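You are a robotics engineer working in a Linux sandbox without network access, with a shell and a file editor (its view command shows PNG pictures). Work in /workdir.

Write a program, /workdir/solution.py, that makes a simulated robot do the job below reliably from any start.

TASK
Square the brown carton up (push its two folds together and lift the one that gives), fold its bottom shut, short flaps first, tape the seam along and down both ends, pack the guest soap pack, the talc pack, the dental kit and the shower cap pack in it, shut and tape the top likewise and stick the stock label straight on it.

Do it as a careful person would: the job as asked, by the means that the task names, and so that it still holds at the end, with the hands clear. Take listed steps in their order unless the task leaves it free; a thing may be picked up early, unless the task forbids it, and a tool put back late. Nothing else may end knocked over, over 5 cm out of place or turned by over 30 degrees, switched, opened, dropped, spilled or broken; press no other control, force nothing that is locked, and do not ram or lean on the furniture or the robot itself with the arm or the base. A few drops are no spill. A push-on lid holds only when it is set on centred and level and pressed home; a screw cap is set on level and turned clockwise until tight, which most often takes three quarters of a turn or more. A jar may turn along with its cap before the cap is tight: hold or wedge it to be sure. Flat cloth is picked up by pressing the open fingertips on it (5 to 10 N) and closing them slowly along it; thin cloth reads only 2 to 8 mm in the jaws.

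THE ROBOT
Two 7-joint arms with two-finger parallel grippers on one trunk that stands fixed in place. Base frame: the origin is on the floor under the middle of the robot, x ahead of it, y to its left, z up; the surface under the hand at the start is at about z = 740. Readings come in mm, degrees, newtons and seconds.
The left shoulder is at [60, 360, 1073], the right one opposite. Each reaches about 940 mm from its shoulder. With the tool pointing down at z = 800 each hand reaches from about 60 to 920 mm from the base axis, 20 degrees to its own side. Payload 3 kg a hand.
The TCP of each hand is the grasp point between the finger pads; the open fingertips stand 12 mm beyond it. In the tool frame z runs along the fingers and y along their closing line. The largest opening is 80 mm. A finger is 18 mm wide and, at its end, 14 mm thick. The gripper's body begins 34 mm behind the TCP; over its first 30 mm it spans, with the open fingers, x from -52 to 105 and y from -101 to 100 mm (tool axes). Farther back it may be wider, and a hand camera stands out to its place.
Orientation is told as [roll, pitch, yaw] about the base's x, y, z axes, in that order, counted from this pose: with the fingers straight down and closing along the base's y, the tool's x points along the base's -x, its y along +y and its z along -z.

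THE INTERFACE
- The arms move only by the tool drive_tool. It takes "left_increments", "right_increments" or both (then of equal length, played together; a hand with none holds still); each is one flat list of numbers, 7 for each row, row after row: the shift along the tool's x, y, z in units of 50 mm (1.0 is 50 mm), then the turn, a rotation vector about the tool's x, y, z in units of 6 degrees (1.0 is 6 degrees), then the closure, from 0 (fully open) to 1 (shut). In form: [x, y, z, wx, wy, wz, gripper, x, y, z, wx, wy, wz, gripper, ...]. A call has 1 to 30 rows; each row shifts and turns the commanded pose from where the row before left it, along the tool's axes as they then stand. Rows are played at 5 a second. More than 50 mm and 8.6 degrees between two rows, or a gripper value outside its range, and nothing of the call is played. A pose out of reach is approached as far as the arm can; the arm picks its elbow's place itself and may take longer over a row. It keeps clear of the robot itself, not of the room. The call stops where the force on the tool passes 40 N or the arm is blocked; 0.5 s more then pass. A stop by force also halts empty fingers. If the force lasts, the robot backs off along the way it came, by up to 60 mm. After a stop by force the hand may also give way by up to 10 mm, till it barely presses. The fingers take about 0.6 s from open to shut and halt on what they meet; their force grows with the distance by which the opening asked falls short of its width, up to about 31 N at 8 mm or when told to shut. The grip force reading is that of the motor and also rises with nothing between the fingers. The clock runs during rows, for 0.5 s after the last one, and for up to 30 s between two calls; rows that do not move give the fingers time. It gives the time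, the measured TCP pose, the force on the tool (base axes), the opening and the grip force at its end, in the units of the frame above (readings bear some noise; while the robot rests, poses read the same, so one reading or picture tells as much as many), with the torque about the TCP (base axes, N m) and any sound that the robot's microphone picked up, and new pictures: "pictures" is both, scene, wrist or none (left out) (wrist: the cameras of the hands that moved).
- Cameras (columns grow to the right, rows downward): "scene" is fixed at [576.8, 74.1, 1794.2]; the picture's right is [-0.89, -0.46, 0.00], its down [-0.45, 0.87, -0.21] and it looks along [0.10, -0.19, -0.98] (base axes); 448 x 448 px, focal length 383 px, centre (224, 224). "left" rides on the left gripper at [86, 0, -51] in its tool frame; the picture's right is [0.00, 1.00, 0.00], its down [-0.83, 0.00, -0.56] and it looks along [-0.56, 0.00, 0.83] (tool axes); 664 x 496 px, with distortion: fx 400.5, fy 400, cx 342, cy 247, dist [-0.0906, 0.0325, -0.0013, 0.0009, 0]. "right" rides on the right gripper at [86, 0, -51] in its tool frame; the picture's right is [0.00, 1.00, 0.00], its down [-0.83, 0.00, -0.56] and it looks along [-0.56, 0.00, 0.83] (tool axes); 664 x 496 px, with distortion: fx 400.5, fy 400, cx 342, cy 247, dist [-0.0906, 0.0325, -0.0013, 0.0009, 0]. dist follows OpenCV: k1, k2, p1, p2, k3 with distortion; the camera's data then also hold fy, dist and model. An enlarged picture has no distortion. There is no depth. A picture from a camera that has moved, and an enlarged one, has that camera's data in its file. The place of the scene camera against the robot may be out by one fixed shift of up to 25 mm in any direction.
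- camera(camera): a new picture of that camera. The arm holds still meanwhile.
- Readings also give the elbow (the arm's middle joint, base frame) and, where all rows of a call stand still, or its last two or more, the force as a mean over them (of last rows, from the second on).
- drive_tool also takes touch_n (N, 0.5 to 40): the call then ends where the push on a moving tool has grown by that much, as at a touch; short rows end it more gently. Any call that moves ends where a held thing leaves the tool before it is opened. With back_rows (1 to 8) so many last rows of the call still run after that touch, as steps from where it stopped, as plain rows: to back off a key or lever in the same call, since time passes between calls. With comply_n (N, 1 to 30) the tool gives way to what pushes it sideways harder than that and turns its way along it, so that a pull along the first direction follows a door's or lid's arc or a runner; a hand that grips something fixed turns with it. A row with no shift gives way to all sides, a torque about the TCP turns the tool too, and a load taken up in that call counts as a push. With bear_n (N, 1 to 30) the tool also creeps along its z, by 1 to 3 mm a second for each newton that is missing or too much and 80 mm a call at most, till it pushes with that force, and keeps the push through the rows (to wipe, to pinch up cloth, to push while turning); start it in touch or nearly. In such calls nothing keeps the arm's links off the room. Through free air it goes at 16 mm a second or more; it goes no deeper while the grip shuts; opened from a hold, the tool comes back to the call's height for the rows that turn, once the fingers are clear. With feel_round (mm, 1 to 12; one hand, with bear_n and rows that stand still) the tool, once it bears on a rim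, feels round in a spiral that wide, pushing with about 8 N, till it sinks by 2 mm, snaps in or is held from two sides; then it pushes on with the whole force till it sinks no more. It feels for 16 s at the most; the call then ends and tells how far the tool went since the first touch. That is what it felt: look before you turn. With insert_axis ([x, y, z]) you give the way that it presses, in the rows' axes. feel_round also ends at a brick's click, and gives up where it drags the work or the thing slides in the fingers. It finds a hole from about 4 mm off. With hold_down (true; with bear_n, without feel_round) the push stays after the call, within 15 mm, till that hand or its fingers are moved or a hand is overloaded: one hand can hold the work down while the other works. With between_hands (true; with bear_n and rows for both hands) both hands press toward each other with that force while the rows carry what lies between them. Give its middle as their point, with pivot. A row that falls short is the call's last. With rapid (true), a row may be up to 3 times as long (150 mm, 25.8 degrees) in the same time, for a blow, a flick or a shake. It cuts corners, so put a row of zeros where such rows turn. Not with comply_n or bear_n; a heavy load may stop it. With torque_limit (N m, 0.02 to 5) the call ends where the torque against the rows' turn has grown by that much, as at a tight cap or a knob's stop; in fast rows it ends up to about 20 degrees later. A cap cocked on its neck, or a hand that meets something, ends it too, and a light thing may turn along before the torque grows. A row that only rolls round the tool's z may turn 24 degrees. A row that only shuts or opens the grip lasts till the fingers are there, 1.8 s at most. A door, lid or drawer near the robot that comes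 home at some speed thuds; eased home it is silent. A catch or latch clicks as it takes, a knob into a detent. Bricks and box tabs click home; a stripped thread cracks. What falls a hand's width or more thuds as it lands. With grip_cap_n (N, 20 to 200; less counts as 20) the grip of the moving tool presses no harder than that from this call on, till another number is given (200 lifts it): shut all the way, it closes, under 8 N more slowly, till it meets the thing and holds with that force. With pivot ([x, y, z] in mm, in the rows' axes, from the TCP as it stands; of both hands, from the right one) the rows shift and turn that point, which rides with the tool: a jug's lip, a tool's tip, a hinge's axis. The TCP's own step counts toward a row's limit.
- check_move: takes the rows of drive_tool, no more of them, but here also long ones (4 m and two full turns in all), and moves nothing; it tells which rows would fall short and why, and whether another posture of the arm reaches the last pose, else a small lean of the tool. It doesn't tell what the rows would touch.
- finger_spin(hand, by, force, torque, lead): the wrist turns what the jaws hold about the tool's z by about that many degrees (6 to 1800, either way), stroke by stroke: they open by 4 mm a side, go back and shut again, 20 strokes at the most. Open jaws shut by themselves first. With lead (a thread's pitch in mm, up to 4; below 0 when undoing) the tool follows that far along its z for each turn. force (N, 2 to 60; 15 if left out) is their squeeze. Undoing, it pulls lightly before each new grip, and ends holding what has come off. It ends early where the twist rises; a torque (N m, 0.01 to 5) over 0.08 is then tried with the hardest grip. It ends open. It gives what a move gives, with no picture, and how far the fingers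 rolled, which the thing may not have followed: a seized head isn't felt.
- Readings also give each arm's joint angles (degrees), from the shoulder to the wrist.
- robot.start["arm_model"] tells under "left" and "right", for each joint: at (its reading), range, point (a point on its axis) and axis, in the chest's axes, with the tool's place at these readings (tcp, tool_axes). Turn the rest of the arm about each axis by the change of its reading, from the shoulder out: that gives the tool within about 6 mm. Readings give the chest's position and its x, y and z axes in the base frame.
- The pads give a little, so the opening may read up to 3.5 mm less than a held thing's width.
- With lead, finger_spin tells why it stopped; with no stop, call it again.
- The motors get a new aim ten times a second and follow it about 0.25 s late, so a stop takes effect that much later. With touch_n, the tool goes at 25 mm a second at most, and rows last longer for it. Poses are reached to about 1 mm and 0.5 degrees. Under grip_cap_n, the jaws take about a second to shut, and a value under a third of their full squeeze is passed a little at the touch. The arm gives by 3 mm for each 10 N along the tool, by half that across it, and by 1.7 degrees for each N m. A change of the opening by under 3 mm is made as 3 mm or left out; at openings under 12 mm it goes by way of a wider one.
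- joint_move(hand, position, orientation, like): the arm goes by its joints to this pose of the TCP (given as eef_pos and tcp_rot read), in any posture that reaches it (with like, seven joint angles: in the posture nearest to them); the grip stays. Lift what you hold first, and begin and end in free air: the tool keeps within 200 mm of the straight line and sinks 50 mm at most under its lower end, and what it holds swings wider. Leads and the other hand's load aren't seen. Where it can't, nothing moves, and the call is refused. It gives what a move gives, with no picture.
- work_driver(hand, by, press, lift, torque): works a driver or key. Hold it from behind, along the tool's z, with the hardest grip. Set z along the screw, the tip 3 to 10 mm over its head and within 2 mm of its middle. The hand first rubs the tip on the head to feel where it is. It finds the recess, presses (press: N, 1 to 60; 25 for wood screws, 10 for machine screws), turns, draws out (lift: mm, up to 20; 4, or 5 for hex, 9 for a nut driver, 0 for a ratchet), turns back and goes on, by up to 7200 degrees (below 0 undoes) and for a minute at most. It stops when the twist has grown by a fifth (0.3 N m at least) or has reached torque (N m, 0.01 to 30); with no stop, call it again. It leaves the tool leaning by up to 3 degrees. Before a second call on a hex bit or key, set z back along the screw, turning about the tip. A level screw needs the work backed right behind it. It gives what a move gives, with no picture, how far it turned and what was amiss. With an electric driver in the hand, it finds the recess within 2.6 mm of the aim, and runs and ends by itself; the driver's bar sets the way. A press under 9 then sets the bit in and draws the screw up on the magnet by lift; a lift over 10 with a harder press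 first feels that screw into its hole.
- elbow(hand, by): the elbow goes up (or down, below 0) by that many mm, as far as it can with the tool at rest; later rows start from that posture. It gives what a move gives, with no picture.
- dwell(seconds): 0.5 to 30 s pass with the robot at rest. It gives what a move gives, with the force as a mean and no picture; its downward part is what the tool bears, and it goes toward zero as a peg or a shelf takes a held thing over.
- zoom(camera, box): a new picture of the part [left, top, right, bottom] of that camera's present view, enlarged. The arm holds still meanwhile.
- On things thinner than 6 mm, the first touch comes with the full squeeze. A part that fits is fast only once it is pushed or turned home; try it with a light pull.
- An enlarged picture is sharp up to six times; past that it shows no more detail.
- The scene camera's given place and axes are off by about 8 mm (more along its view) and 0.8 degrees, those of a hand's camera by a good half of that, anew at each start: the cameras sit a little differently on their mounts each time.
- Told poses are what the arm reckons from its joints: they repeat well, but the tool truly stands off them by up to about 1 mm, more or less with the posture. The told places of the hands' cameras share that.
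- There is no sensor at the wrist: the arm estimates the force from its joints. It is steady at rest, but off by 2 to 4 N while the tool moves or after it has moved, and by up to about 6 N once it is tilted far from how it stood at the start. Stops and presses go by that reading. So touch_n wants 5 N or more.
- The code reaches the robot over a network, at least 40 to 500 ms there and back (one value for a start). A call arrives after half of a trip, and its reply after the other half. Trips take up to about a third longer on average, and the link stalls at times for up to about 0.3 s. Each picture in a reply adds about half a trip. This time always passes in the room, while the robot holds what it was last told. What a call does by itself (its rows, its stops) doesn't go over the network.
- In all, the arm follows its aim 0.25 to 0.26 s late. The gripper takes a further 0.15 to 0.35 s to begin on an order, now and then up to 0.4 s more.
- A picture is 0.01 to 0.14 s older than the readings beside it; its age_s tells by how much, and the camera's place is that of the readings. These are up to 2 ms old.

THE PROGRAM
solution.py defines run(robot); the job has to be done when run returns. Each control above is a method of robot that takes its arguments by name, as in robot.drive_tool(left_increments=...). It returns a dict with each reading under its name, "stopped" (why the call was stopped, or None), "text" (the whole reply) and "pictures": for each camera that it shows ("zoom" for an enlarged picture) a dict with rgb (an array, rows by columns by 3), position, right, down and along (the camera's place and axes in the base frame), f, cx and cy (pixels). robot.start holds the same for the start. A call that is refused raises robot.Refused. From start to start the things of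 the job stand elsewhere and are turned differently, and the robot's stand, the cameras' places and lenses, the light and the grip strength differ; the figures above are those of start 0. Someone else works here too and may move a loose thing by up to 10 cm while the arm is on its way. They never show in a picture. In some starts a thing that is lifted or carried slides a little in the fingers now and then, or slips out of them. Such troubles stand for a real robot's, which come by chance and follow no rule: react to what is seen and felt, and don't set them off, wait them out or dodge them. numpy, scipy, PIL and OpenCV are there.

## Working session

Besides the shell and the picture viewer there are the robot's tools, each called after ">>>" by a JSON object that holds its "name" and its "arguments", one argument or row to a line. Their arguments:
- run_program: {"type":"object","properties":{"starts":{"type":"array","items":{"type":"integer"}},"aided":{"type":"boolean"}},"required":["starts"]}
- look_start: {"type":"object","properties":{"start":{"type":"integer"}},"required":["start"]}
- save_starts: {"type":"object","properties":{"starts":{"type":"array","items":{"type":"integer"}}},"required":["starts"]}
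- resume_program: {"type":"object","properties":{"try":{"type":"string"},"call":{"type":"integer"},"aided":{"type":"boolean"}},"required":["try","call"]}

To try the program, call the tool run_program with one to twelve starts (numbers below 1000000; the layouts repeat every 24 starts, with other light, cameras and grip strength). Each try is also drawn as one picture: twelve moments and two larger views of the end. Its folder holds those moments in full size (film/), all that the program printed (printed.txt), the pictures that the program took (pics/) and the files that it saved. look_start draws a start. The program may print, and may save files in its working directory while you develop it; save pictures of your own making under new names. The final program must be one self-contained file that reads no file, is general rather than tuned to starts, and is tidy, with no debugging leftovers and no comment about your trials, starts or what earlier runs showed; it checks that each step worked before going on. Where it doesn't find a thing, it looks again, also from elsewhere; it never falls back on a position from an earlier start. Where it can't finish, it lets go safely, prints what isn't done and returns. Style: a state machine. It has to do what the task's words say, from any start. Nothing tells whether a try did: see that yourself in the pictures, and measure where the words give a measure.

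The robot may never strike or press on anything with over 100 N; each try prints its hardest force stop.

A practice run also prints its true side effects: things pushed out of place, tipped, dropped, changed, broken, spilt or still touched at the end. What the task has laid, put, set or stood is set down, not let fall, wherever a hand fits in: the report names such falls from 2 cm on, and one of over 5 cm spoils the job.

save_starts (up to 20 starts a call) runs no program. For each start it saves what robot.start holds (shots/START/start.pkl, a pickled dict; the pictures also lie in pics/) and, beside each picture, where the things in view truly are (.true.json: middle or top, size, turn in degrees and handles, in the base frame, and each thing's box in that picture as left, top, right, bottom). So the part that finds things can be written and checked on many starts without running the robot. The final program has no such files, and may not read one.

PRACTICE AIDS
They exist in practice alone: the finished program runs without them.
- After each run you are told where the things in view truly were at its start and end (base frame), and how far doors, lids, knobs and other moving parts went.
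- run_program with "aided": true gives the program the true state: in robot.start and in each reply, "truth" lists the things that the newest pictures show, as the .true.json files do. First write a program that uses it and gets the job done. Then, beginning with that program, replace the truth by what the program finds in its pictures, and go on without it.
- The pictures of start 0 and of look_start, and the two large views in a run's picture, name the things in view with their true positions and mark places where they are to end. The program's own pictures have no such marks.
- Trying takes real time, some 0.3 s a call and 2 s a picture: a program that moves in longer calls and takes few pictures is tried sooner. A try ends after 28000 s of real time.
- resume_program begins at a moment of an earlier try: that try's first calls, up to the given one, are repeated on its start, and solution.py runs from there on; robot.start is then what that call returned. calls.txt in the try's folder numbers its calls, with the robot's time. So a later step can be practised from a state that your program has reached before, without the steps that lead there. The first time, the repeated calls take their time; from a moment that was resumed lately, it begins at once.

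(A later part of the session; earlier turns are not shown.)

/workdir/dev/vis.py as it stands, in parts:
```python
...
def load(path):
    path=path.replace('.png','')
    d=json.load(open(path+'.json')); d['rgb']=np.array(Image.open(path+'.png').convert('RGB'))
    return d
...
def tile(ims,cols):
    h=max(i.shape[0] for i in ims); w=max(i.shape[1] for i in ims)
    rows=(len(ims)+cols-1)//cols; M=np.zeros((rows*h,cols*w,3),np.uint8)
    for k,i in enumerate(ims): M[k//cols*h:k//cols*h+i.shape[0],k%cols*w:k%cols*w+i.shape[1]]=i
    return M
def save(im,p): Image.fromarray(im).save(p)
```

View /workdir/dev/m1.png

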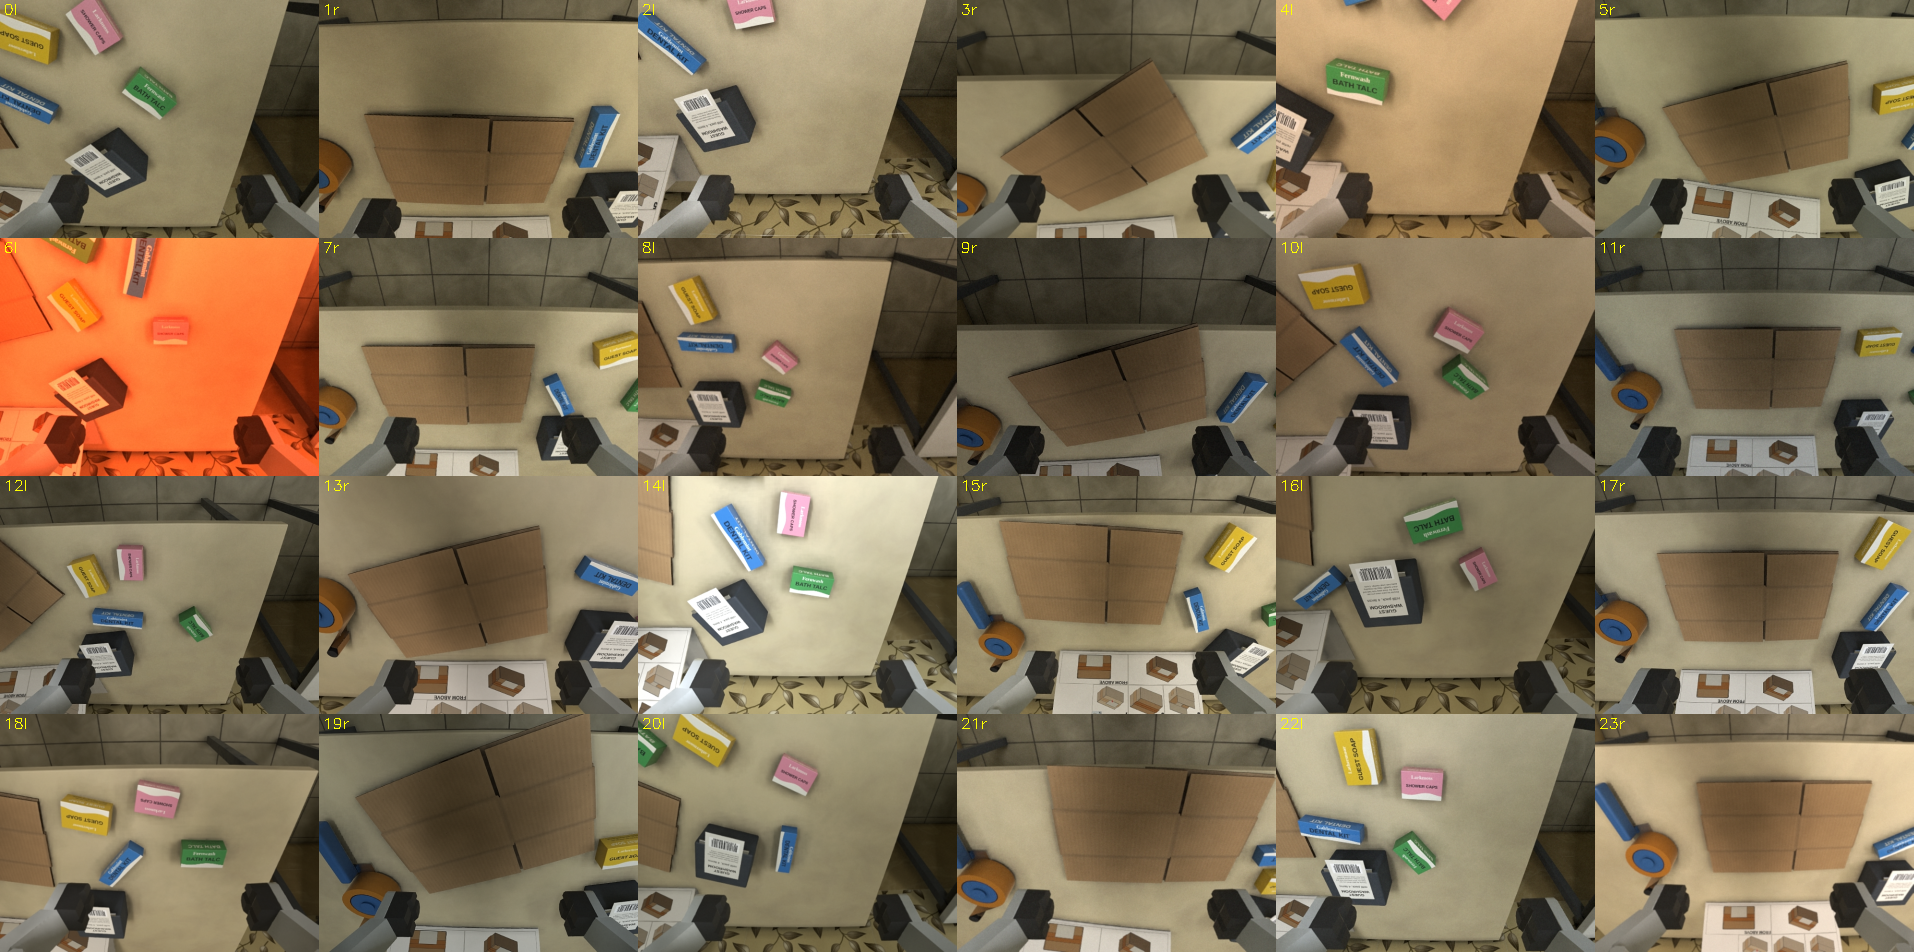

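```bash
cd /workdir; for r in 015 016 017 018; do echo == $r; cut -c1-190 runs/${r}_start6/printed.txt | sed 's/ p=\[[^]]*\]//g' | head -60; done
```

```text
== 015
[start] t=30.4 L: e=[0. 0. 0.] F=[-0.4  4.2 -1.1] o=44.0 R: e=[0. 0. 0.] F=[-0.2 -5.3  2.7] o=44.0
[-14] t=32.2 L: e=[-0.3  0.7  0.2] F=[-0.7  6.  -1.4] o=44.0 R: e=[ 1.2 -0.9 11.6] F=[ -6.  -10.7  26.2] o=44.0
[-10] t=33.5 L: e=[-0.3  0.9  0.7] F=[-0.6  5.2 -1.4] o=44.0 R: e=[ 1.5 -1.1 15.5] F=[ -9.4 -11.9  34.8] o=44.0
[-6] t=34.5 L: e=[0.5 1.  0. ] F=[ 0.5  2.3 -1.3] o=44.0 R: e=[0. 0. 0.] F=[-1.8 -2.3  4. ] o=44.0 STOP stopped in row 2 (right hand): the forc
[-3] t=36.6 L: e=[0.8 1.3 0.6] F=[-0.1  2.2 -0.7] o=44.0 R: e=[ 0.2 -0.4 -1.2] F=[-1.7 -3.3  3.5] o=44.0
[0] t=37.9 L: e=[0.7 1.2 0.6] F=[ 0.2  1.8 -0.7] o=44.0 R: e=[ 0.3 -0.6  1.6] F=[-3.3 -3.6  9. ] o=44.0
[3] t=39.2 L: e=[0.5 1.2 0.7] F=[ 0.2  1.8 -0.8] o=44.0 R: e=[ 0.5 -0.8  4.4] F=[-5.5 -4.2 15.7] o=44.0
[6] t=40.5 L: e=[0.4 1.2 0.8] F=[ 0.2  1.9 -0.9] o=44.0 R: e=[ 0.6 -0.5  7.3] F=[-5.2 -5.6 22.3] o=44.0
      wall 81.1 back 98.9 [571.0, -149.0, 742.0] -88.0 0
[90] t=42.9 L: e=[-0.1  1.9 -0.1] F=[-0.7  0.3 -0.9] o=44.0 R: e=[0.9 0.1 6.4] F=[-4.4 -3.5 21.5] o=44.0
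      wall 91.4 back 88.6 [572.0, -148.0, 742.0] -88.0 0
[100] t=45.1 L: e=[1.4 5.3 0. ] F=[-1.9  8.7 -1.1] o=44.0 R: e=[ 0.3 -3.3 -0.4] F=[ -0.4 -10.9   6.9] o=44.0
      wall 102.2 back 77.9 [572.0, -144.0, 742.0] -88.0 0
[110] t=47.3 L: e=[1.6 6.1 0.5] F=[-1.6 12.2 -1.6] o=44.0 R: e=[ 0.2 -5.  -2. ] F=[  0.8 -14.1   2.6] o=44.0
      wall 121.3 back 58.7 [572.0, -149.0, 747.0] -88.0 3
[120] t=49.7 L: e=[2.3 6.3 0.3] F=[ 0.2 11.2 -2.2] o=44.0 R: e=[ 1.8 -6.7  4.1] F=[ -1.9 -18.4  15.7] o=44.0
      wall 135.0 back 45.0 [573.0, -138.0, 761.0] -88.0 10
[135] t=52.0 L: e=[0. 0. 0.] F=[ 0.3  0.8 -0.8] o=44.0 R: e=[0. 0. 0.] F=[-1.  -1.4  6.3] o=44.0 STOP stopped in row 8 (right hand): the force 
      wall 134.9 back 45.1 [573.0, -100.0, 770.0] -88.0 15
[150] t=53.6 L: e=[0. 0. 0.] F=[ 0.1  1.  -1.2] o=44.0 R: e=[0. 0. 0.] F=[-0.8 -2.7  2.9] o=44.0 STOP stopped in row 5 (right hand): the force 
      wall 133.8 back 46.2 [574.0, -90.0, 767.0] -88.0 13
[135] t=55.1 L: e=[ 0.6  3.1 -1.6] F=[-0.3  2.5 -1.6] o=44.0 R: e=[0. 0. 0.] F=[-1.5 -1.2  6. ] o=44.0 STOP stopped in row 4 (right hand): the 
      wall 135.0 back 45.0 [575.0, -88.0, 768.0] -88.0 14
[120] t=57.3 L: e=[ 1.1  2.6 -1.9] F=[-0.8 -0.3 -0.9] o=44.0 R: e=[-0.1 -0.  -0.8] F=[-1.   0.2  1.8] o=44.0
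      wall 112.4 back 67.6 [568.0, -98.0, 742.0] -89.0 0
[105] t=59.3 L: e=[ 1.   2.6 -2. ] F=[-0.8 -0.6 -0.6] o=44.0 R: e=[-0.4 -0.2 -0.5] F=[-0.6  0.6  0.1] o=44.0
      wall 90.8 back 89.2 [568.0, -98.0, 742.0] -89.0 0
[90] t=61.3 L: e=[ 1.1  2.6 -2. ] F=[-0.8 -0.6 -0.7] o=44.0 R: e=[0.  0.1 0. ] F=[-1.6  1.4  1.1] o=44.0
      wall 90.8 back 89.2 [568.0, -98.0, 742.0] -89.0 0
      wall 90.8 back 89.2 [568.0, -98.0, 742.0] -89.0 0
      wall 90.8 back 89.2 [568.0, -98.0, 742.0] -89.0 0
== 016
     TEXT right hand out of reach, approached as far as the arm can: row 20 (row 20: joint 5, 6 at its end (1 is at the shoulder); short by 1.0 mm and 7.0 degrees)
     SHORT right 7 33 [-72.7, 88.7, 70.1, 109.6, -164.0, -32.7, -95.8]
[above] t=72.7 L: e=[-0.8  7.3 -4. ] F=[-0.5 -1.6  0.3] o=48.0 R: e=[0. 0. 0.] F=[-0.7 -1.   0. ] o=48.0
     TEXT right hand out of reach, approached as far as the arm can: row 1 (row 1: joint 5, 6 at its end (1 is at the shoulder); short by 22.0 mm and 6.0 degrees)
     SHORT right 122 33 [-72.6, 89.5, 70.0, 109.6, -164.3, -32.5, -96.5]
[beside] t=73.6 L: e=[ 5.9 22.9 93.4] F=[-0.9 -0.7  1.4] o=48.0 R: e=[0. 0. 0.] F=[-2.   0.1  0.9] o=48.0
      bbf=0 btf=0 bw=89.2 ftf=0.2 lbf=0 ltf=0 lw=90.8 rbf=-0 rtf=-0 rw=90.8  [568.0, -98.0, 742.0] -89.0 0
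Traceback (most recent call last):
  File "solution.py", line 178, in run
    a.go(**pair(O,0,d),step=4,rest=2); st(a,d)
    ~~~~^^^^^^^^^^^^^^^^^^^^^^^^^^^^^
  File "solution.py", line 127, in go
    return self.play(paths, **options)
           ~~~~~~~~~^^^^^^^^^^^^^^^^^^
  File "solution.py", line 149, in _p
    r=_play(self,paths,pictures,**o)
  File "solution.py", line 104, in play
    self.now = self.robot.drive_tool(**call, **options)
               ~~~~~~~~~~~~~~~~~~~~~^^^^^^^^^^^^^^^^^^^
Refused: row 1 steps farther than a row can; nothing moved
== 017
start [-29.4, 42.8, 49.1, 130.0, -10.1, 12.8, -68.2] [-8.6, 5.8, 15.5, 132.4, -2.8, 42.1, -82.9] [312.0, 431.0, 1268.0] [172.8, -354.9, 1378.8]
up [-46.6, 32.6, 66.8, 133.3, -4.4, 23.7, -69.1] [-8.6, 4.7, 15.5, 132.0, -2.3, 43.6, -83.3] [251.1, 452.2, 1322.0] [166.9, -354.0, 1382.2]
0.25 [-39.0, 38.3, 60.3, 118.1, 10.1, 51.0, -42.7] [-8.6, 2.2, 24.4, 146.9, 53.3, -0.2, -162.2] [281.8, 447.9, 1296.1] [151.2, -339.1, 1386.1]
0.5 [-35.8, 46.1, 55.1, 110.0, 26.2, 64.7, -15.2] [-73.7, 45.2, 70.5, 155.9, -13.9, -32.3, -173.1] [311.1, 457.0, 1258.2] [203.0, -571.9, 1276.0]
0.75 [-38.5, 49.3, 55.0, 114.6, 48.3, 62.7, 9.0] [-93.8, 98.7, 68.2, 145.0, -55.1, 7.4, -208.5] [314.0, 475.9, 1243.1] [115.9, -672.0, 994.9]
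{'stopped': None, 'text': 'right hand would fall short: row 1, 2, 3 (row 1: joint 2, 7 at its end (1 is at the shoulder); short by 3.0 mm and 15.0 degrees; another posture of the arm reaches
== 018
[above] t=71.7 L: e=[ 0.   0.1 -0.2] F=[-1.3 -0.3 -0.2] o=48.0 R: e=[0.4 0.4 0.1] F=[-2.2  0.2 -0.5] o=48.0
[beside] t=73.6 L: e=[-0.7  0.1 -0.5] F=[-1.2 -0.6 -0.7] o=48.0 R: e=[ 0.3  0.8 -0.7] F=[-1.9 -0.3 -0.8] o=48.0
      bbf=0 btf=0 bw=89.2 fbf=0.4 lbf=0 ltf=0 lw=90.8 rbf=-0 rtf=-0 rw=90.8  [568.0, -98.0, 742.0] -89.0 0
[0] t=75.4 L: e=[-0.3  0.3 -0.6] F=[-1.4  1.9 -0.7] o=48.0 R: e=[ 0.6 -0.  -0.6] F=[-1.2 -0.8 -1.4] o=48.0
[-2] t=76.7 L: e=[-0.   2.1 -0.6] F=[-1.6  5.8  0.4] o=48.0 R: e=[ 0.6 -2.  -0.6] F=[-1.1 -4.1 -1.1] o=48.0
[-4] t=78.0 L: e=[ 0.1  3.9 -0.6] F=[-2.6  9.9  1.4] o=48.0 R: e=[ 0.9 -4.2 -0.6] F=[-1.1 -7.8 -0.6] o=48.0
[lifted] t=80.3 L: e=[ 0.3  3.8 -1.6] F=[-0.9  8.9 -1.2] o=48.0 R: e=[ 0.8 -4.2 -1.5] F=[-1.7 -9.4 -2.6] o=48.0
      bbf=0 bw=90 fbf=0.4 ftf=0.2 lbf=0 ltf=0 lw=90 rbf=-0 rtf=-0 rw=90  [569.0, -99.0, 821.0] -89.0 0
[turned] t=84.5 L: e=[ 0.3  4.1 -1. ] F=[-1.4  8.2 -0. ] o=48.0 R: e=[ 0.6 -3.9 -0.9] F=[-1.4 -6.6 -0.5] o=48.0
      bbf=0 btf=0 bw=90.5 fbf=0.4 lbf=0 ltf=0 lw=89.5 rbf=-0 rtf=-0 rw=89.5  [503.0, -171.0, 899.0] -89.0 91
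[872] t=86.5 L: e=[ 0.4  3.9 -1.2] F=[-1.   7.7  1.7] o=48.0 R: e=[ 0.6 -4.1 -0.9] F=[-1.9 -9.2 -0.9] o=48.0
[868] t=87.8 L: e=[ 0.4  3.9 -0.6] F=[-1.3  8.2  3.7] o=48.0 R: e=[ 0.6 -4.3 -0.6] F=[-2.1 -9.8 -0.7] o=48.0
[866] t=89.1 L: e=[0.5 3.6 0.9] F=[-0.6  8.4  7.3] o=48.0 R: e=[ 0.5 -4.4  0.7] F=[-2.6 -9.8  3.6] o=48.0
[free] t=91.0 L: e=[-0.8 -0.3 -0.1] F=[-1.2 -2.6 -0.3] o=48.0 R: e=[ 0.2  0.4 -0.4] F=[-1.9  1.4 -1.3] o=48.0
      btf=0.8 bw=90.5 fbf=0.4 ftf=0.4 lbf=0 ltf=0 lw=89.5 rbf=-0 rtf=-0 rw=89.5  [503.0, -171.0, 866.0] -89.0 90
     TEXT left hand out of reach, approached as far as the arm can: row 3 (row 3: joint 7 at its end (1 is at the shoulder); short by 5.0 mm and 0.0 degrees) / right hand out of reach, appro
     SHORT left 117 0 [-28.2, 39.2, 52.1, 119.9, 89.3, 55.6, 119.0]
     SHORT right 129 0 [19.9, 40.6, -46.1, 115.1, 88.4, 123.4, 118.7]
[free] t=93.5 L: e=[0. 0. 0.] F=[-0.8 -0.5 -0.4] o=48.0 R: e=[0. 0. 0.] F=[-1.7 -1.  -0.1] o=48.0
      bbf=0 btf=0.8 bw=90.5 fbf=0.4 lbf=0 ltf=0 lw=89.5 rbf=-0 rtf=-0 rw=89.5  [503.0, -171.0, 866.0] -89.0 90
brown carton right bottom flap [582.0, -282.0, 951.0] [582.0, -282.0, 913.0]
brown carton left bottom flap [577.0, -58.0, 951.0] [577.0, -58.0, 913.0]
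brown carton right wall [582.0, -282.0, 866.0] [507.0, -281.0, 866.0]
brown carton left wall [577.0, -58.0, 866.0] [652.0, -59.0, 866.0]
brown carton back bottom flap [657.0, -169.0, 955.0] [657.0, -169.0, 917.0]
brown carton front bottom flap [503.0, -171.0, 955.0] [503.0, -171.0, 917.0]
brown carton right top flap [582.0, -282.0, 782.0] [582.0, -282.0, 820.0]
brown carton left top flap [577.0, -58.0, 782.0] [577.0, -58.0, 820.0]
brown carton back wall [657.0, -169.0, 866.0] [657.0, -279.0, 866.0]
brown carton back top flap [656.0, -169.0, 778.0] [657.0, -169.0, 816.0]
```

```bash
cd /workdir/dev; python3 - <<'E'
from vis import *
ims=[]
for s,h in ((0,'left'),(6,'left'),(9,'right'),(14,'left'),(23,'right'),(19,'right')):
    c=load(f'/workdir/shots/{s}/pics/000_{h}')
    im=c['rgb'][320:496]
    im=np.hstack([im[:,0:200],im[:,484:]]).astype(float)
    im=(255*(im/255)**.6).astype(np.uint8)
    im=cv2.resize(im,None,fx=2,fy=2,interpolation=cv2.INTER_CUBIC); ims.append(im)
save(tile(ims,2),'m1.png')
E
```

```text
(no output)
```

View /workdir/dev/m1.png

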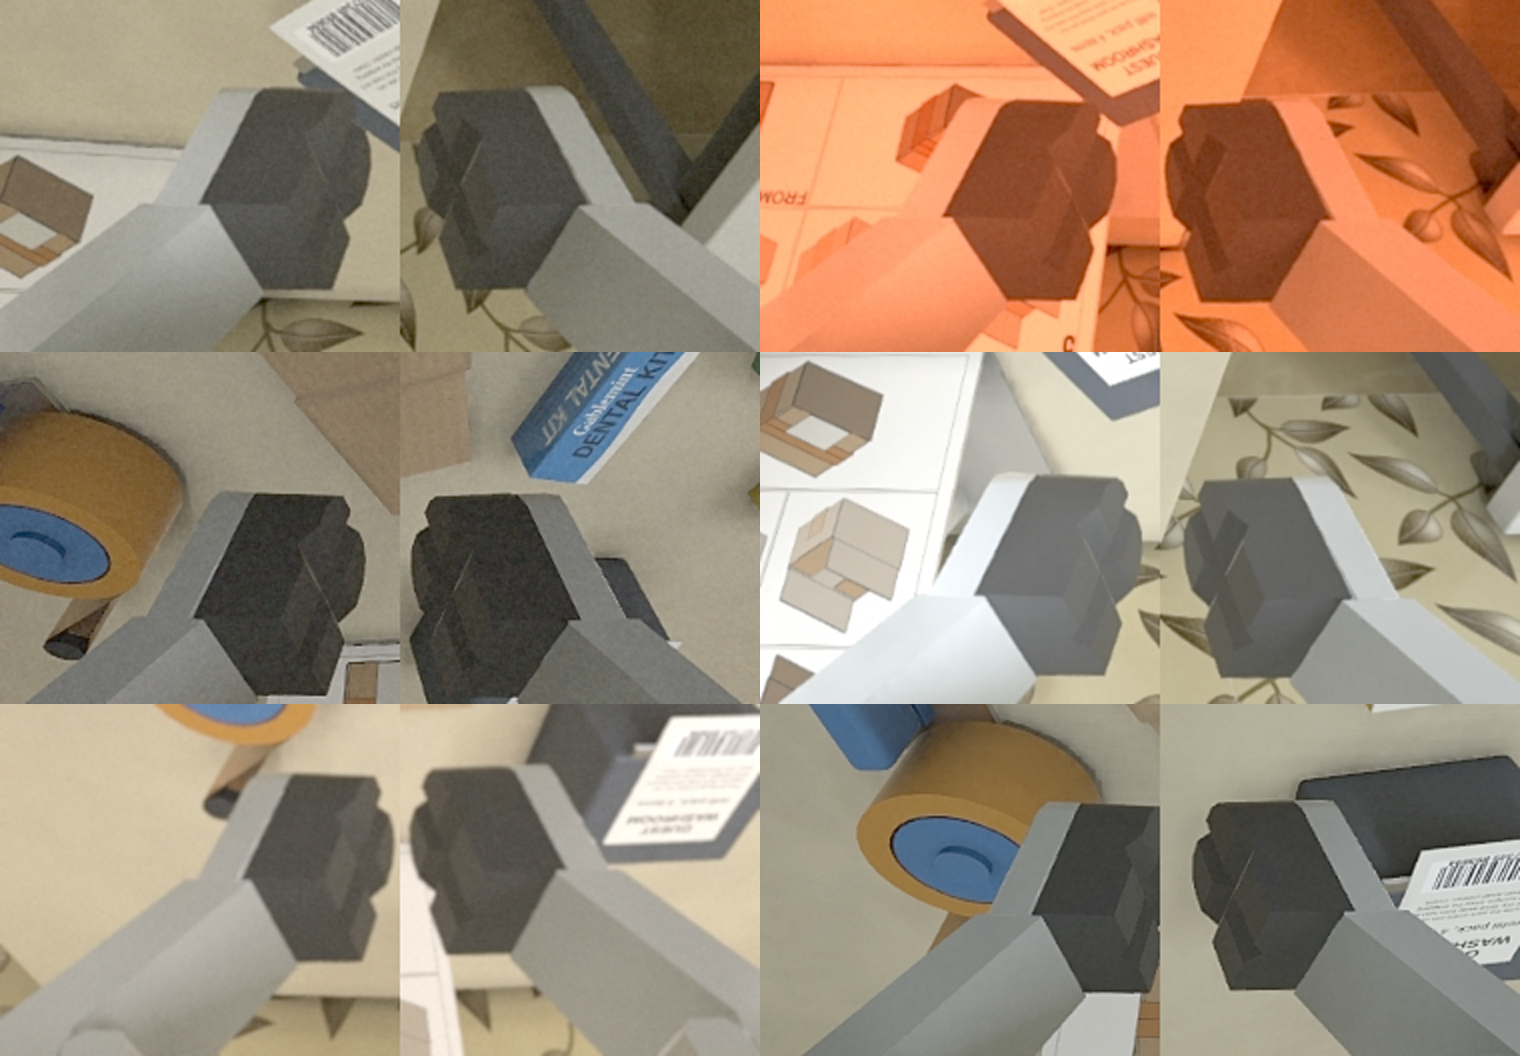

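```bash
mkdir -p /workdir/src && cd /workdir/src && cat > a_geometry.py <<'E'
"""Squares a flat carton, tapes its bottom, packs it, tapes its top and labels it, with two arms."""
import itertools
import math

import cv2
import numpy as np
from scipy.spatial.transform import Rotation

EX, EY, EZ = np.eye(3)
DOWN = np.diag([-1.0, 1.0, -1.0])
HANDS = ("left", "right")
SIDE = {"left": 1, "right": -1}
SHOULDER = {"left": np.array([60.0, 360.0, 1073.0]), "right": np.array([60.0, -360.0, 1073.0])}
TABLE = 740.0


class Trouble(Exception):
    """A step did not work, and trying again has not helped."""


# ---------------------------------------------------------------- geometry

def sin(degrees):
    return np.sin(np.radians(degrees))


def cos(degrees):
    return np.cos(np.radians(degrees))


def wrap(degrees, period=360):
    return (degrees + period / 2) % period - period / 2


def unit(v):
    return np.asarray(v, float) / np.linalg.norm(v)


def turn(axis, degrees):
    return Rotation.from_rotvec(unit(axis) * math.radians(degrees)).as_matrix()


def axes(z, x):
    """Tool axes with the fingers along z and the camera's side as near to x as may be."""
    z = unit(z)
    x = unit(np.asarray(x, float) - z * np.dot(z, x))
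    return np.column_stack([x, np.cross(z, x), z])


def pose(place, rotation=np.eye(3)):
    T = np.eye(4)
    T[:3, :3], T[:3, 3] = rotation, place
    return T


def tip_pose(place, rotation, tip):
    """The pose that brings the point tip of the tool to place."""
    return pose(np.asarray(place, float) - rotation @ tip, rotation)


def on_table(x, y, yaw):
    return pose([x, y, TABLE], turn(EZ, yaw))


def yaw_of(T):
    return math.degrees(math.atan2(T[1, 0], T[0, 0]))


def inverse(T):
    return pose(-T[:3, :3].T @ T[:3, 3], T[:3, :3].T)


def apply(T, points):
    return np.asarray(points, float) @ T[:3, :3].T + T[:3, 3]


def shifted(T, by):
    return pose(T[:3, 3] + by, T[:3, :3])


def raised(T, by):
    return shifted(T, by * EZ)


def gap(A, B):
    """Distance and angle between two poses."""
    return (np.linalg.norm(A[:3, 3] - B[:3, 3]),
            math.degrees(Rotation.from_matrix(A[:3, :3].T @ B[:3, :3]).magnitude()))


def blend(A, B, share):
    twist = Rotation.from_matrix(A[:3, :3].T @ B[:3, :3]).as_rotvec()
    return pose(A[:3, 3] + share * (B[:3, 3] - A[:3, 3]), A[:3, :3] @ Rotation.from_rotvec(twist * share).as_matrix())


def grid(*ranges):
    return np.array(list(itertools.product(*ranges)), float)
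E
cat > b_view.py <<'E'


# ---------------------------------------------------------------- pictures

CAMERA_AT = np.array([86.0, 0.0, -51.0])
CAMERA_AXES = np.array([EY, unit([-0.83, 0, -0.56]), unit([-0.56, 0, 0.83])])
PAD = np.array([[9, 41.0, 11.9], [9, 51.0, 11.9], [9, 51.0, -8.0], [-9, 50.0, -8.0], [-9, 43.0, -8.0]])


class Edges:
    """The edges of a model, cut into pieces of three points each."""

    def __init__(self, segments, piece=20.0):
        points, ways = [], []
        for a, b in np.asarray(segments, float):
            count = max(1, round(np.linalg.norm(b - a) / piece))
            shares = (np.arange(3 * count) + 0.5) / (3 * count)
            points += list(a + np.outer(shares, b - a))
            ways += [unit(b - a)] * (3 * count)
        self.points, self.ways = np.array(points), np.array(ways)


class View:
    """A picture of a hand's camera. Its tone is the logarithm of the colours, so a colour cast only shifts it."""

    def __init__(self, picture, mount=np.eye(4), opening=80.0):
        told = pose(picture["position"], np.column_stack([picture[k] for k in ("right", "down", "along")]))
        self.pose = told @ mount
        self.place = self.pose[:3, 3]
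        self.rgb = picture["rgb"]
        self.focus = np.array([picture["f"], picture["fy"]])
        self.centre = np.array([picture["cx"], picture["cy"]]) - 0.5
        self.distortion = picture["dist"]
        self.tone = np.log(cv2.GaussianBlur(self.rgb.astype(np.float32), (0, 0), 0.8) + 12)
        self.clear = np.ones(self.rgb.shape[:2], np.float32)
        self.smooth = {}
        if opening is not None:
            self.hide_fingers(told @ inverse(pose(CAMERA_AT, CAMERA_AXES.T)), opening)

    def hide_fingers(self, tool, opening):
        for side in (-1, 1):
            corners = [[x, side * (opening / 2 + y), z] for x in (-12, 12)
                       for y, z in ((-2, 14), (16, 14), (-2, -10), (19, -10), (10, -40), (36, -40))]
            self.hide(apply(tool, corners))

    def hide(self, points):
        """Leaves out what lies behind the hull of these points."""
        outline = cv2.convexHull(np.round(self.project(points)).clip(-5000, 5000).astype(np.int32))
        cv2.fillConvexPoly(self.clear, outline, 0.0)

    def project(self, points):
        local = (np.asarray(points, float) - self.place) @ self.pose[:3, :3]
        depth = np.maximum(local[..., 2], 5.0)
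        x, y = local[..., 0] / depth, local[..., 1] / depth
        k1, k2, p1, p2, k3 = self.distortion
        r = np.minimum(x * x + y * y, 2.0)
        gain = 1 + r * (k1 + r * (k2 + r * k3))
        return np.stack([x * gain + 2 * p1 * x * y + p2 * (r + 2 * x * x),
                         y * gain + 2 * p2 * x * y + p1 * (r + 2 * y * y)], -1) * self.focus + self.centre

    @staticmethod
    def sample(image, pixels):
        """The image at these pixels (rows by columns by 2); zero outside it."""
        return cv2.remap(image, pixels.astype(np.float32), None, cv2.INTER_LINEAR)

    def steps(self, points, ways, width):
        """For each piece of each of several placed models: the step in tone across it, and whether it is in view."""
        if width not in self.smooth:
            self.smooth[width] = cv2.GaussianBlur(self.tone, (0, 0), width / 2)
        pixels = self.project(points)
        along = self.project(points + ways) - pixels
        across = along[..., ::-1] * (width, -width) / (np.linalg.norm(along, axis=-1, keepdims=True) + 1e-9)
        step = self.sample(self.smooth[width], pixels + across) - self.sample(self.smooth[width], pixels - across)
        seen = np.minimum(self.sample(self.clear, pixels + across), self.sample(self.clear, pixels - across))
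        return (step.reshape(len(points), -1, 3, 3).mean(axis=2),
                seen.reshape(len(points), -1, 3).min(axis=2) > 0.99)


def find_mount(pictures):
    """How a hand's camera truly sits against its told place, from the pads of the open fingers in its pictures."""
    local = dict(position=CAMERA_AT, right=CAMERA_AXES[0], down=CAMERA_AXES[1], along=CAMERA_AXES[2])
    views = [View({**picture, **local}, opening=None) for picture in pictures]
    mirrored = (PAD * (1, -1, 1))[::-1]
    edges = Edges([pair for pad in (PAD, mirrored) for pair in zip(pad, pad[1:])], piece=6)
    points, ways = (edges.points - CAMERA_AT) @ CAMERA_AXES.T, edges.ways @ CAMERA_AXES.T
    best = np.zeros(4)
    for reach, count, roll, width in ((13.5, 19, 0, 6), (1.8, 7, 1.2, 3), (0.6, 7, 0.5, 1.5), (0.2, 5, 0.2, 1.5)):
        span = np.linspace(-reach, reach, count)
        tries = best + grid(span, span, span, np.unique(np.linspace(-roll, roll, 5)))
        rolls = Rotation.from_euler("z", tries[:, 3:], degrees=True).as_matrix()
        placed = (points - tries[:, None, :3]) @ rolls @ CAMERA_AXES + CAMERA_AT
        score = sum(np.tanh(2 * view.steps(placed, ways @ rolls @ CAMERA_AXES, width)[0].mean(axis=2)).mean(axis=1)
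                    for view in views)
        best = tries[np.argmax(score)]
    return pose(best[:3], turn(EZ, best[3])), score.max() / len(views)
E
cat > ../dev/t_mount.py <<'E'
import sys,pickle,time; sys.path.insert(0,'/workdir/dev')
exec(open('/workdir/src/a_geometry.py').read()+open('/workdir/src/b_view.py').read())
np.set_printoptions(precision=2,suppress=True,linewidth=200)
P={(s,h):pickle.load(open(f'/workdir/shots/{s}/start.pkl','rb'))['pictures'][h] for s in range(24) for h in HANDS}
if __name__=='__main__':
    c=P[0,'left']; print(c.keys())
    K=np.array([[c['f'],0,c['cx']],[0,c['fy'],c['cy']],[0,0,1]])
    L=[(175,365),(131,364.5),(102,422),(130,464.5),(166,464.5)]; R=[(504,364.5),(546.5,364),(576.5,422.5),(547.5,464.5),(511.5,464.5)]
    for pts in (L,R):
        for (u,v),x in zip(pts,(9,9,9,-9,-9)):
            a,b=cv2.undistortPoints(np.array([[[u,v]]],float),K,np.array(c['dist']))[0,0]
            r=np.array([a,b,1])@CAMERA_AXES; print(CAMERA_AT+r*(x-86)/r[0])
    t=time.time(); out=[]
    for k in list(P)[:6]:
        M,sc=find_mount([P[k]]); print(k,M[:3,3],round(yaw_of(M),2),round(float(sc),2))
    print(time.time()-t)
E
python3 ../dev/t_mount.py
```

```text
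dict_keys(['position', 'right', 'down', 'along', 'f', 'cx', 'cy', 'fy', 'dist', 'model', 'age_s', 'rgb'])
[  9.   -40.63  11.7 ]
[  9.   -51.69  11.54]
[  9.   -51.47  -4.12]
[ -9.   -51.14  -4.15]
[ -9.   -42.32  -3.84]
[ 9.   39.35 11.94]
[ 9.   49.98 11.82]
[ 9.   50.04 -4.09]
[-9.   49.37 -3.98]
[-9.   40.61 -3.7 ]
(0, 'left') [ 0.9  2.4 -3.5] 0.1 0.63
(0, 'right') [-1.7 -6.3 -2.1] -0.5 0.43
(1, 'left') [ 0.1  5.3 -5.5] -0.15 0.6
(1, 'right') [ 0.7 -8.2 10. ] 0.1 0.43
(2, 'left') [-1.1  0.9 -9.4] 0.2 0.6
(2, 'right') [ -0.2  -3.8 -12.1] 0.45 0.64
0.8083603382110596
```

```bash
cd /workdir/src && sed -i 's/^PAD = .*/PAD = np.array([[9, 41.0, 11.8], [9, 50.8, 11.7], [9, 50.7, -4.1], [-9, 50.3, -4.1], [-9, 42.0, -3.9]])/' b_view.py && cat > ../dev/t_mount2.py <<'E'
from t_mount import *
out={}
for k in P:
    M,sc=find_mount([P[k]]); out[k]=(M,sc)
A=np.array([[*M[:3,3],yaw_of(M),sc] for M,sc in out.values()])
print(A.mean(0),A.std(0),A.min(0),A.max(0))
print(np.sort(A[:,4]))
pickle.dump({k:v[0] for k,v in out.items()},open('/workdir/dev/mounts.pkl','wb'))
E
cd ../dev; python3 t_mount2.py
```

```text
[ 0.13 -2.05 -2.39 -0.03  0.77] [2.58 3.35 6.07 0.42 0.1 ] [ -5.3   -8.8  -13.6   -1.6    0.32] [ 6.8   8.   11.5   0.85  0.86]
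[0.32 0.43 0.58 0.67 0.7  0.72 0.73 0.73 0.73 0.73 0.74 0.75 0.75 0.75 0.75 0.76 0.77 0.77 0.77 0.78 0.79 0.79 0.79 0.8  0.8  0.8  0.8  0.81 0.81 0.81 0.81 0.81 0.82 0.82 0.82 0.82 0.82 0.82 0.83
 0.83 0.83 0.85 0.85 0.85 0.85 0.86 0.86 0.86]
```

```bash
cd /workdir/dev; cat > t_col.py <<'E'
from t_mount import *
import json
Ms=pickle.load(open('mounts.pkl','rb'))
def truth(s):
    T={}
    for f in ('scene','left','right'):
        d=json.load(open(f'/workdir/shots/{s}/pics/000_{f}.true.json'))
        for t in (d if isinstance(d,list) else d['things']): T[t['name']]=t
    return T
if __name__=='__main__':
  rows={}
  for (s,h),p in P.items():
    v=View(p,Ms[s,h]); T=truth(s)
    tone=v.tone.reshape(-1,3); ch=np.c_[tone[:,0]-tone[:,1],tone[:,2]-tone[:,1],tone[:,1]]
    br=ch[:,2]>np.percentile(ch[:,2],55); tab=np.median(ch[br],0)
    rows.setdefault('table',[]).append([*tab,s+(h=='right')*.5])
    def col(t,pts,name):
        X=apply(pose(t['centre'],turn(EZ,t['yaw'])),pts); px=v.project(X)[None]
        ok=v.sample(v.clear,px)[0]>.99
        if ok.mean()<.6: return
        c=v.sample(v.tone,px)[0][ok]; c=np.c_[c[:,0]-c[:,1],c[:,2]-c[:,1],c[:,1]]-tab
        rows.setdefault(name,[]).append([*np.median(c,0),s+(h=='right')*.5])
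    r=np.linspace(-.4,.4,9)
    for n,t in T.items():
        if n.endswith(('pack','kit')): col(t,grid(r,r,[.5])*t['size'],n)
        if n=='brown carton': col(t,grid(r*200,r*200,[8]),n)
        if n=='stock label': col(t,grid(r*70,r*100,[0]),n); col(t,grid([-50,50],r*60+30,[0]),'feeder')
        if n=='blue tape gun':
            col(t,grid(r*100-90,[-17.5],[17]),'handle'); a=np.arange(0,360,20); col(t,np.c_[44.5+48*cos(a),10.5+48*sin(a),a*0+24],'roll'); col(t,np.c_[44.5+25*cos(a),10.5+25*sin(a),a*0+24],'hub')
  for n,r in rows.items():
    r=np.array(r); print(n,len(r)); 
    for q in (0,10,50,90,100): print('    ',q,np.percentile(r[:,:3],q,axis=0))
    print('     6L',r[r[:,3]==6][:,:3])
E
python3 t_col.py
```

```text
table 48
     0 [-0.01 -0.66  4.67]
     10 [ 0.04 -0.27  4.91]
     50 [ 0.07 -0.22  5.06]
     90 [ 0.13 -0.18  5.19]
     100 [ 0.61 -0.14  5.42]
     6L [[ 0.61 -0.66  4.98]]
guest soap pack 28
     0 [-0.09 -0.95 -0.05]
     10 [ 0.08 -0.88  0.01]
     50 [ 0.09 -0.8   0.08]
     90 [ 0.1  -0.72  0.16]
     100 [ 0.1  -0.63  0.18]
     6L [[-0.09 -0.79  0.09]]
talc pack 23
     0 [-0.66 -0.3  -0.32]
     10 [-0.61 -0.29 -0.24]
     50 [-0.58 -0.26 -0.16]
     90 [-0.54 -0.24 -0.11]
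     100 [-0.53 -0.21 -0.01]
     6L []
dental kit 37
     0 [-0.65  0.45 -0.43]
     10 [-0.53  0.5  -0.38]
     50 [-0.49  0.54 -0.29]
     90 [-0.42  0.55 -0.18]
     100 [-0.27  0.57 -0.08]
     6L [[-0.27  0.54 -0.26]]
shower cap pack 23
     0 [ 0.19  0.27 -0.26]
     10 [ 0.28  0.29 -0.22]
     50 [ 0.3   0.3  -0.13]
     90 [ 0.31  0.32 -0.1 ]
     100 [ 0.33  0.32 -0.08]
     6L [[ 0.19  0.27 -0.19]]
stock label 20
     0 [-0.15  0.14  0.1 ]
     10 [-0.06  0.14  0.11]
     50 [-0.05  0.16  0.16]
     90 [-0.05  0.16  0.26]
     100 [-0.04  0.17  0.3 ]
     6L [[-0.15  0.14  0.14]]
feeder 12
     0 [-0.12  0.21 -0.93]
     10 [-0.12  0.22 -0.89]
     50 [-0.11  0.24 -0.83]
     90 [-0.1   0.25 -0.81]
     100 [ 0.21  0.25 -0.76]
     6L [[ 0.21  0.23 -0.83]]
brown carton 27
     0 [ 0.13 -0.14 -0.64]
     10 [ 0.13 -0.12 -0.56]
     50 [ 0.14 -0.11 -0.47]
     90 [ 0.14 -0.11 -0.3 ]
     100 [ 0.14 -0.1  -0.23]
     6L []
roll 4
     0 [ 0.05 -0.31 -0.48]
     10 [ 0.06 -0.27 -0.47]
     50 [ 0.17 -0.1  -0.43]
     90 [ 0.24 -0.05 -0.4 ]
     100 [ 0.24 -0.04 -0.4 ]
     6L []
hub 4
     0 [-0.5   0.57 -0.64]
     10 [-0.5   0.57 -0.63]
     50 [-0.5   0.58 -0.61]
     90 [-0.49  0.58 -0.6 ]
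     100 [-0.49  0.58 -0.6 ]
     6L []
handle 1
     0 [-0.5   0.57 -0.61]
     10 [-0.5   0.57 -0.61]
     50 [-0.5   0.57 -0.61]
     90 [-0.5   0.57 -0.61]
     100 [-0.5   0.57 -0.61]
     6L []
```

>>> {"name": "save_starts", "arguments": {
  "starts": [24,25,26,27,28,29,30,31,32,33,34,35,36,37,38,39,40,41,42,43]
}}

```text
shots/24: start.pkl, pics/000_scene.true.json, pics/000_right.true.json, pics/000_left.true.json
shots/25: start.pkl, pics/000_scene.true.json, pics/000_right.true.json, pics/000_left.true.json
shots/26: start.pkl, pics/000_scene.true.json, pics/000_right.true.json, pics/000_left.true.json
shots/27: start.pkl, pics/000_scene.true.json, pics/000_right.true.json, pics/000_left.true.json
shots/28: start.pkl, pics/000_scene.true.json, pics/000_right.true.json, pics/000_left.true.json
shots/29: start.pkl, pics/000_scene.true.json, pics/000_right.true.json, pics/000_left.true.json
shots/30: start.pkl, pics/000_scene.true.json, pics/000_right.true.json, pics/000_left.true.json
shots/31: start.pkl, pics/000_scene.true.json, pics/000_right.true.json, pics/000_left.true.json
shots/32: start.pkl, pics/000_scene.true.json, pics/000_right.true.json, pics/000_left.true.json
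shots/33: start.pkl, pics/000_scene.true.json, pics/000_right.true.json, pics/000_left.true.json
shots/34: start.pkl, pics/000_scene.true.json, pics/000_right.true.json, pics/000_left.true.json
shots/35: start.pkl, pics/000_scene.true.json, pics/000_right.true.json, pics/000_left.true.json
shots/36: start.pkl, pics/000_scene.true.json, pics/000_right.true.json, pics/000_left.true.json
shots/37: start.pkl, pics/000_scene.true.json, pics/000_right.true.json, pics/000_left.true.json
shots/38: start.pkl, pics/000_scene.true.json, pics/000_right.true.json, pics/000_left.true.json
shots/39: start.pkl, pics/000_scene.true.json, pics/000_right.true.json, pics/000_left.true.json
shots/40: start.pkl, pics/000_scene.true.json, pics/000_right.true.json, pics/000_left.true.json
shots/41: start.pkl, pics/000_scene.true.json, pics/000_right.true.json, pics/000_left.true.json
shots/42: start.pkl, pics/000_scene.true.json, pics/000_right.true.json, pics/000_left.true.json
shots/43: start.pkl, pics/000_scene.true.json, pics/000_right.true.json, pics/000_left.true.json
```

>>> {"name": "save_starts", "arguments": {
  "starts": [44,45,46,47,48,49,50,51,52,53,54,55,56,57,58,59,60,61,62,63]
}}

```text
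shots/44: start.pkl, pics/000_scene.true.json, pics/000_right.true.json, pics/000_left.true.json
shots/45: start.pkl, pics/000_scene.true.json, pics/000_right.true.json, pics/000_left.true.json
shots/46: start.pkl, pics/000_scene.true.json, pics/000_right.true.json, pics/000_left.true.json
shots/47: start.pkl, pics/000_scene.true.json, pics/000_right.true.json, pics/000_left.true.json
shots/48: start.pkl, pics/000_scene.true.json, pics/000_right.true.json, pics/000_left.true.json
shots/49: start.pkl, pics/000_scene.true.json, pics/000_right.true.json, pics/000_left.true.json
shots/50: start.pkl, pics/000_scene.true.json, pics/000_right.true.json, pics/000_left.true.json
shots/51: start.pkl, pics/000_scene.true.json, pics/000_right.true.json, pics/000_left.true.json
shots/52: start.pkl, pics/000_scene.true.json, pics/000_right.true.json, pics/000_left.true.json
shots/53: start.pkl, pics/000_scene.true.json, pics/000_right.true.json, pics/000_left.true.json
shots/54: start.pkl, pics/000_scene.true.json, pics/000_right.true.json, pics/000_left.true.json
shots/55: start.pkl, pics/000_scene.true.json, pics/000_right.true.json, pics/000_left.true.json
shots/56: start.pkl, pics/000_scene.true.json, pics/000_right.true.json, pics/000_left.true.json
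shots/57: start.pkl, pics/000_scene.true.json, pics/000_right.true.json, pics/000_left.true.json
shots/58: start.pkl, pics/000_scene.true.json, pics/000_right.true.json, pics/000_left.true.json
shots/59: start.pkl, pics/000_scene.true.json, pics/000_right.true.json, pics/000_left.true.json
shots/60: start.pkl, pics/000_scene.true.json, pics/000_right.true.json, pics/000_left.true.json
shots/61: start.pkl, pics/000_scene.true.json, pics/000_right.true.json, pics/000_left.true.json
shots/62: start.pkl, pics/000_scene.true.json, pics/000_right.true.json, pics/000_left.true.json
shots/63: start.pkl, pics/000_scene.true.json, pics/000_right.true.json, pics/000_left.true.json
```

>>> {"name": "save_starts", "arguments": {
  "starts": [64,65,66,67,68,69,70,71,72,73,74,75,76,77,78,79,80,81,82,83]
}}

```text
shots/64: start.pkl, pics/000_scene.true.json, pics/000_right.true.json, pics/000_left.true.json
shots/65: start.pkl, pics/000_scene.true.json, pics/000_right.true.json, pics/000_left.true.json
shots/66: start.pkl, pics/000_scene.true.json, pics/000_right.true.json, pics/000_left.true.json
shots/67: start.pkl, pics/000_scene.true.json, pics/000_right.true.json, pics/000_left.true.json
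shots/68: start.pkl, pics/000_scene.true.json, pics/000_right.true.json, pics/000_left.true.json
shots/69: start.pkl, pics/000_scene.true.json, pics/000_right.true.json, pics/000_left.true.json
shots/70: start.pkl, pics/000_scene.true.json, pics/000_right.true.json, pics/000_left.true.json
shots/71: start.pkl, pics/000_scene.true.json, pics/000_right.true.json, pics/000_left.true.json
shots/72: start.pkl, pics/000_scene.true.json, pics/000_right.true.json, pics/000_left.true.json
shots/73: start.pkl, pics/000_scene.true.json, pics/000_right.true.json, pics/000_left.true.json
shots/74: start.pkl, pics/000_scene.true.json, pics/000_right.true.json, pics/000_left.true.json
shots/75: start.pkl, pics/000_scene.true.json, pics/000_right.true.json, pics/000_left.true.json
shots/76: start.pkl, pics/000_scene.true.json, pics/000_right.true.json, pics/000_left.true.json
shots/77: start.pkl, pics/000_scene.true.json, pics/000_right.true.json, pics/000_left.true.json
shots/78: start.pkl, pics/000_scene.true.json, pics/000_right.true.json, pics/000_left.true.json
shots/79: start.pkl, pics/000_scene.true.json, pics/000_right.true.json, pics/000_left.true.json
shots/80: start.pkl, pics/000_scene.true.json, pics/000_right.true.json, pics/000_left.true.json
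shots/81: start.pkl, pics/000_scene.true.json, pics/000_right.true.json, pics/000_left.true.json
shots/82: start.pkl, pics/000_scene.true.json, pics/000_right.true.json, pics/000_left.true.json
shots/83: start.pkl, pics/000_scene.true.json, pics/000_right.true.json, pics/000_left.true.json
```

```bash
cd /workdir/dev; python3 - <<'E'
from vis import *
rows=[]
for s in range(84):
    for h in ('left','right'):
        c=load(f'/workdir/shots/{s}/pics/000_{h}'); im=c['rgb'].astype(np.float32)
        t=np.log(cv2.GaussianBlur(im,(0,0),1)+12).reshape(-1,3); br=t[:,1]>np.percentile(t[:,1],55); m=np.median(t[br],0)
        noise=np.median(np.abs(im-cv2.GaussianBlur(im,(0,0),1.5)))
        rows.append((s,h,m[0]-m[1],m[2]-m[1],m[1],(c['rgb']>=254).any(2).mean(),noise))
A=np.array([r[2:] for r in rows]); z=np.abs(A-np.median(A,0))/np.array([.06,.06,.15,.1,1.])
o=np.argsort(-z.max(1))[:12]
ims=[]
for i in o:
    s,h=rows[i][:2]; print(s,h,np.round(A[i],2))
    im=cv2.resize(load(f'/workdir/shots/{s}/pics/000_{h}')['rgb'],None,fx=.48,fy=.48,interpolation=cv2.INTER_AREA); cv2.putText(im,f'{s}{h[0]}',(3,14),0,.5,(255,255,0)); ims.append(im)
save(tile(ims,6),'m1.png')
E
```

```text
6 left [ 0.61 -0.66  4.98  0.6   0.97]
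32 left [ 0.   -0.18  5.58  0.41  0.91]
14 left [ 0.03 -0.13  5.42  0.04  0.74]
9 right [ 0.08 -0.19  4.67  0.    1.52]
41 right [ 0.07 -0.18  5.33  0.02  1.53]
31 left [ 0.13 -0.25  5.32  0.04  0.65]
4 left [ 0.18 -0.29  5.19  0.    1.6 ]
4 right [ 0.17 -0.31  4.96  0.    0.73]
35 left [ 0.11 -0.22  4.8   0.    0.53]
61 right [ 0.02 -0.12  4.99  0.    1.12]
81 left [ 0.01 -0.12  5.07  0.    1.65]
61 left [ 0.03 -0.12  5.14  0.    0.97]
```

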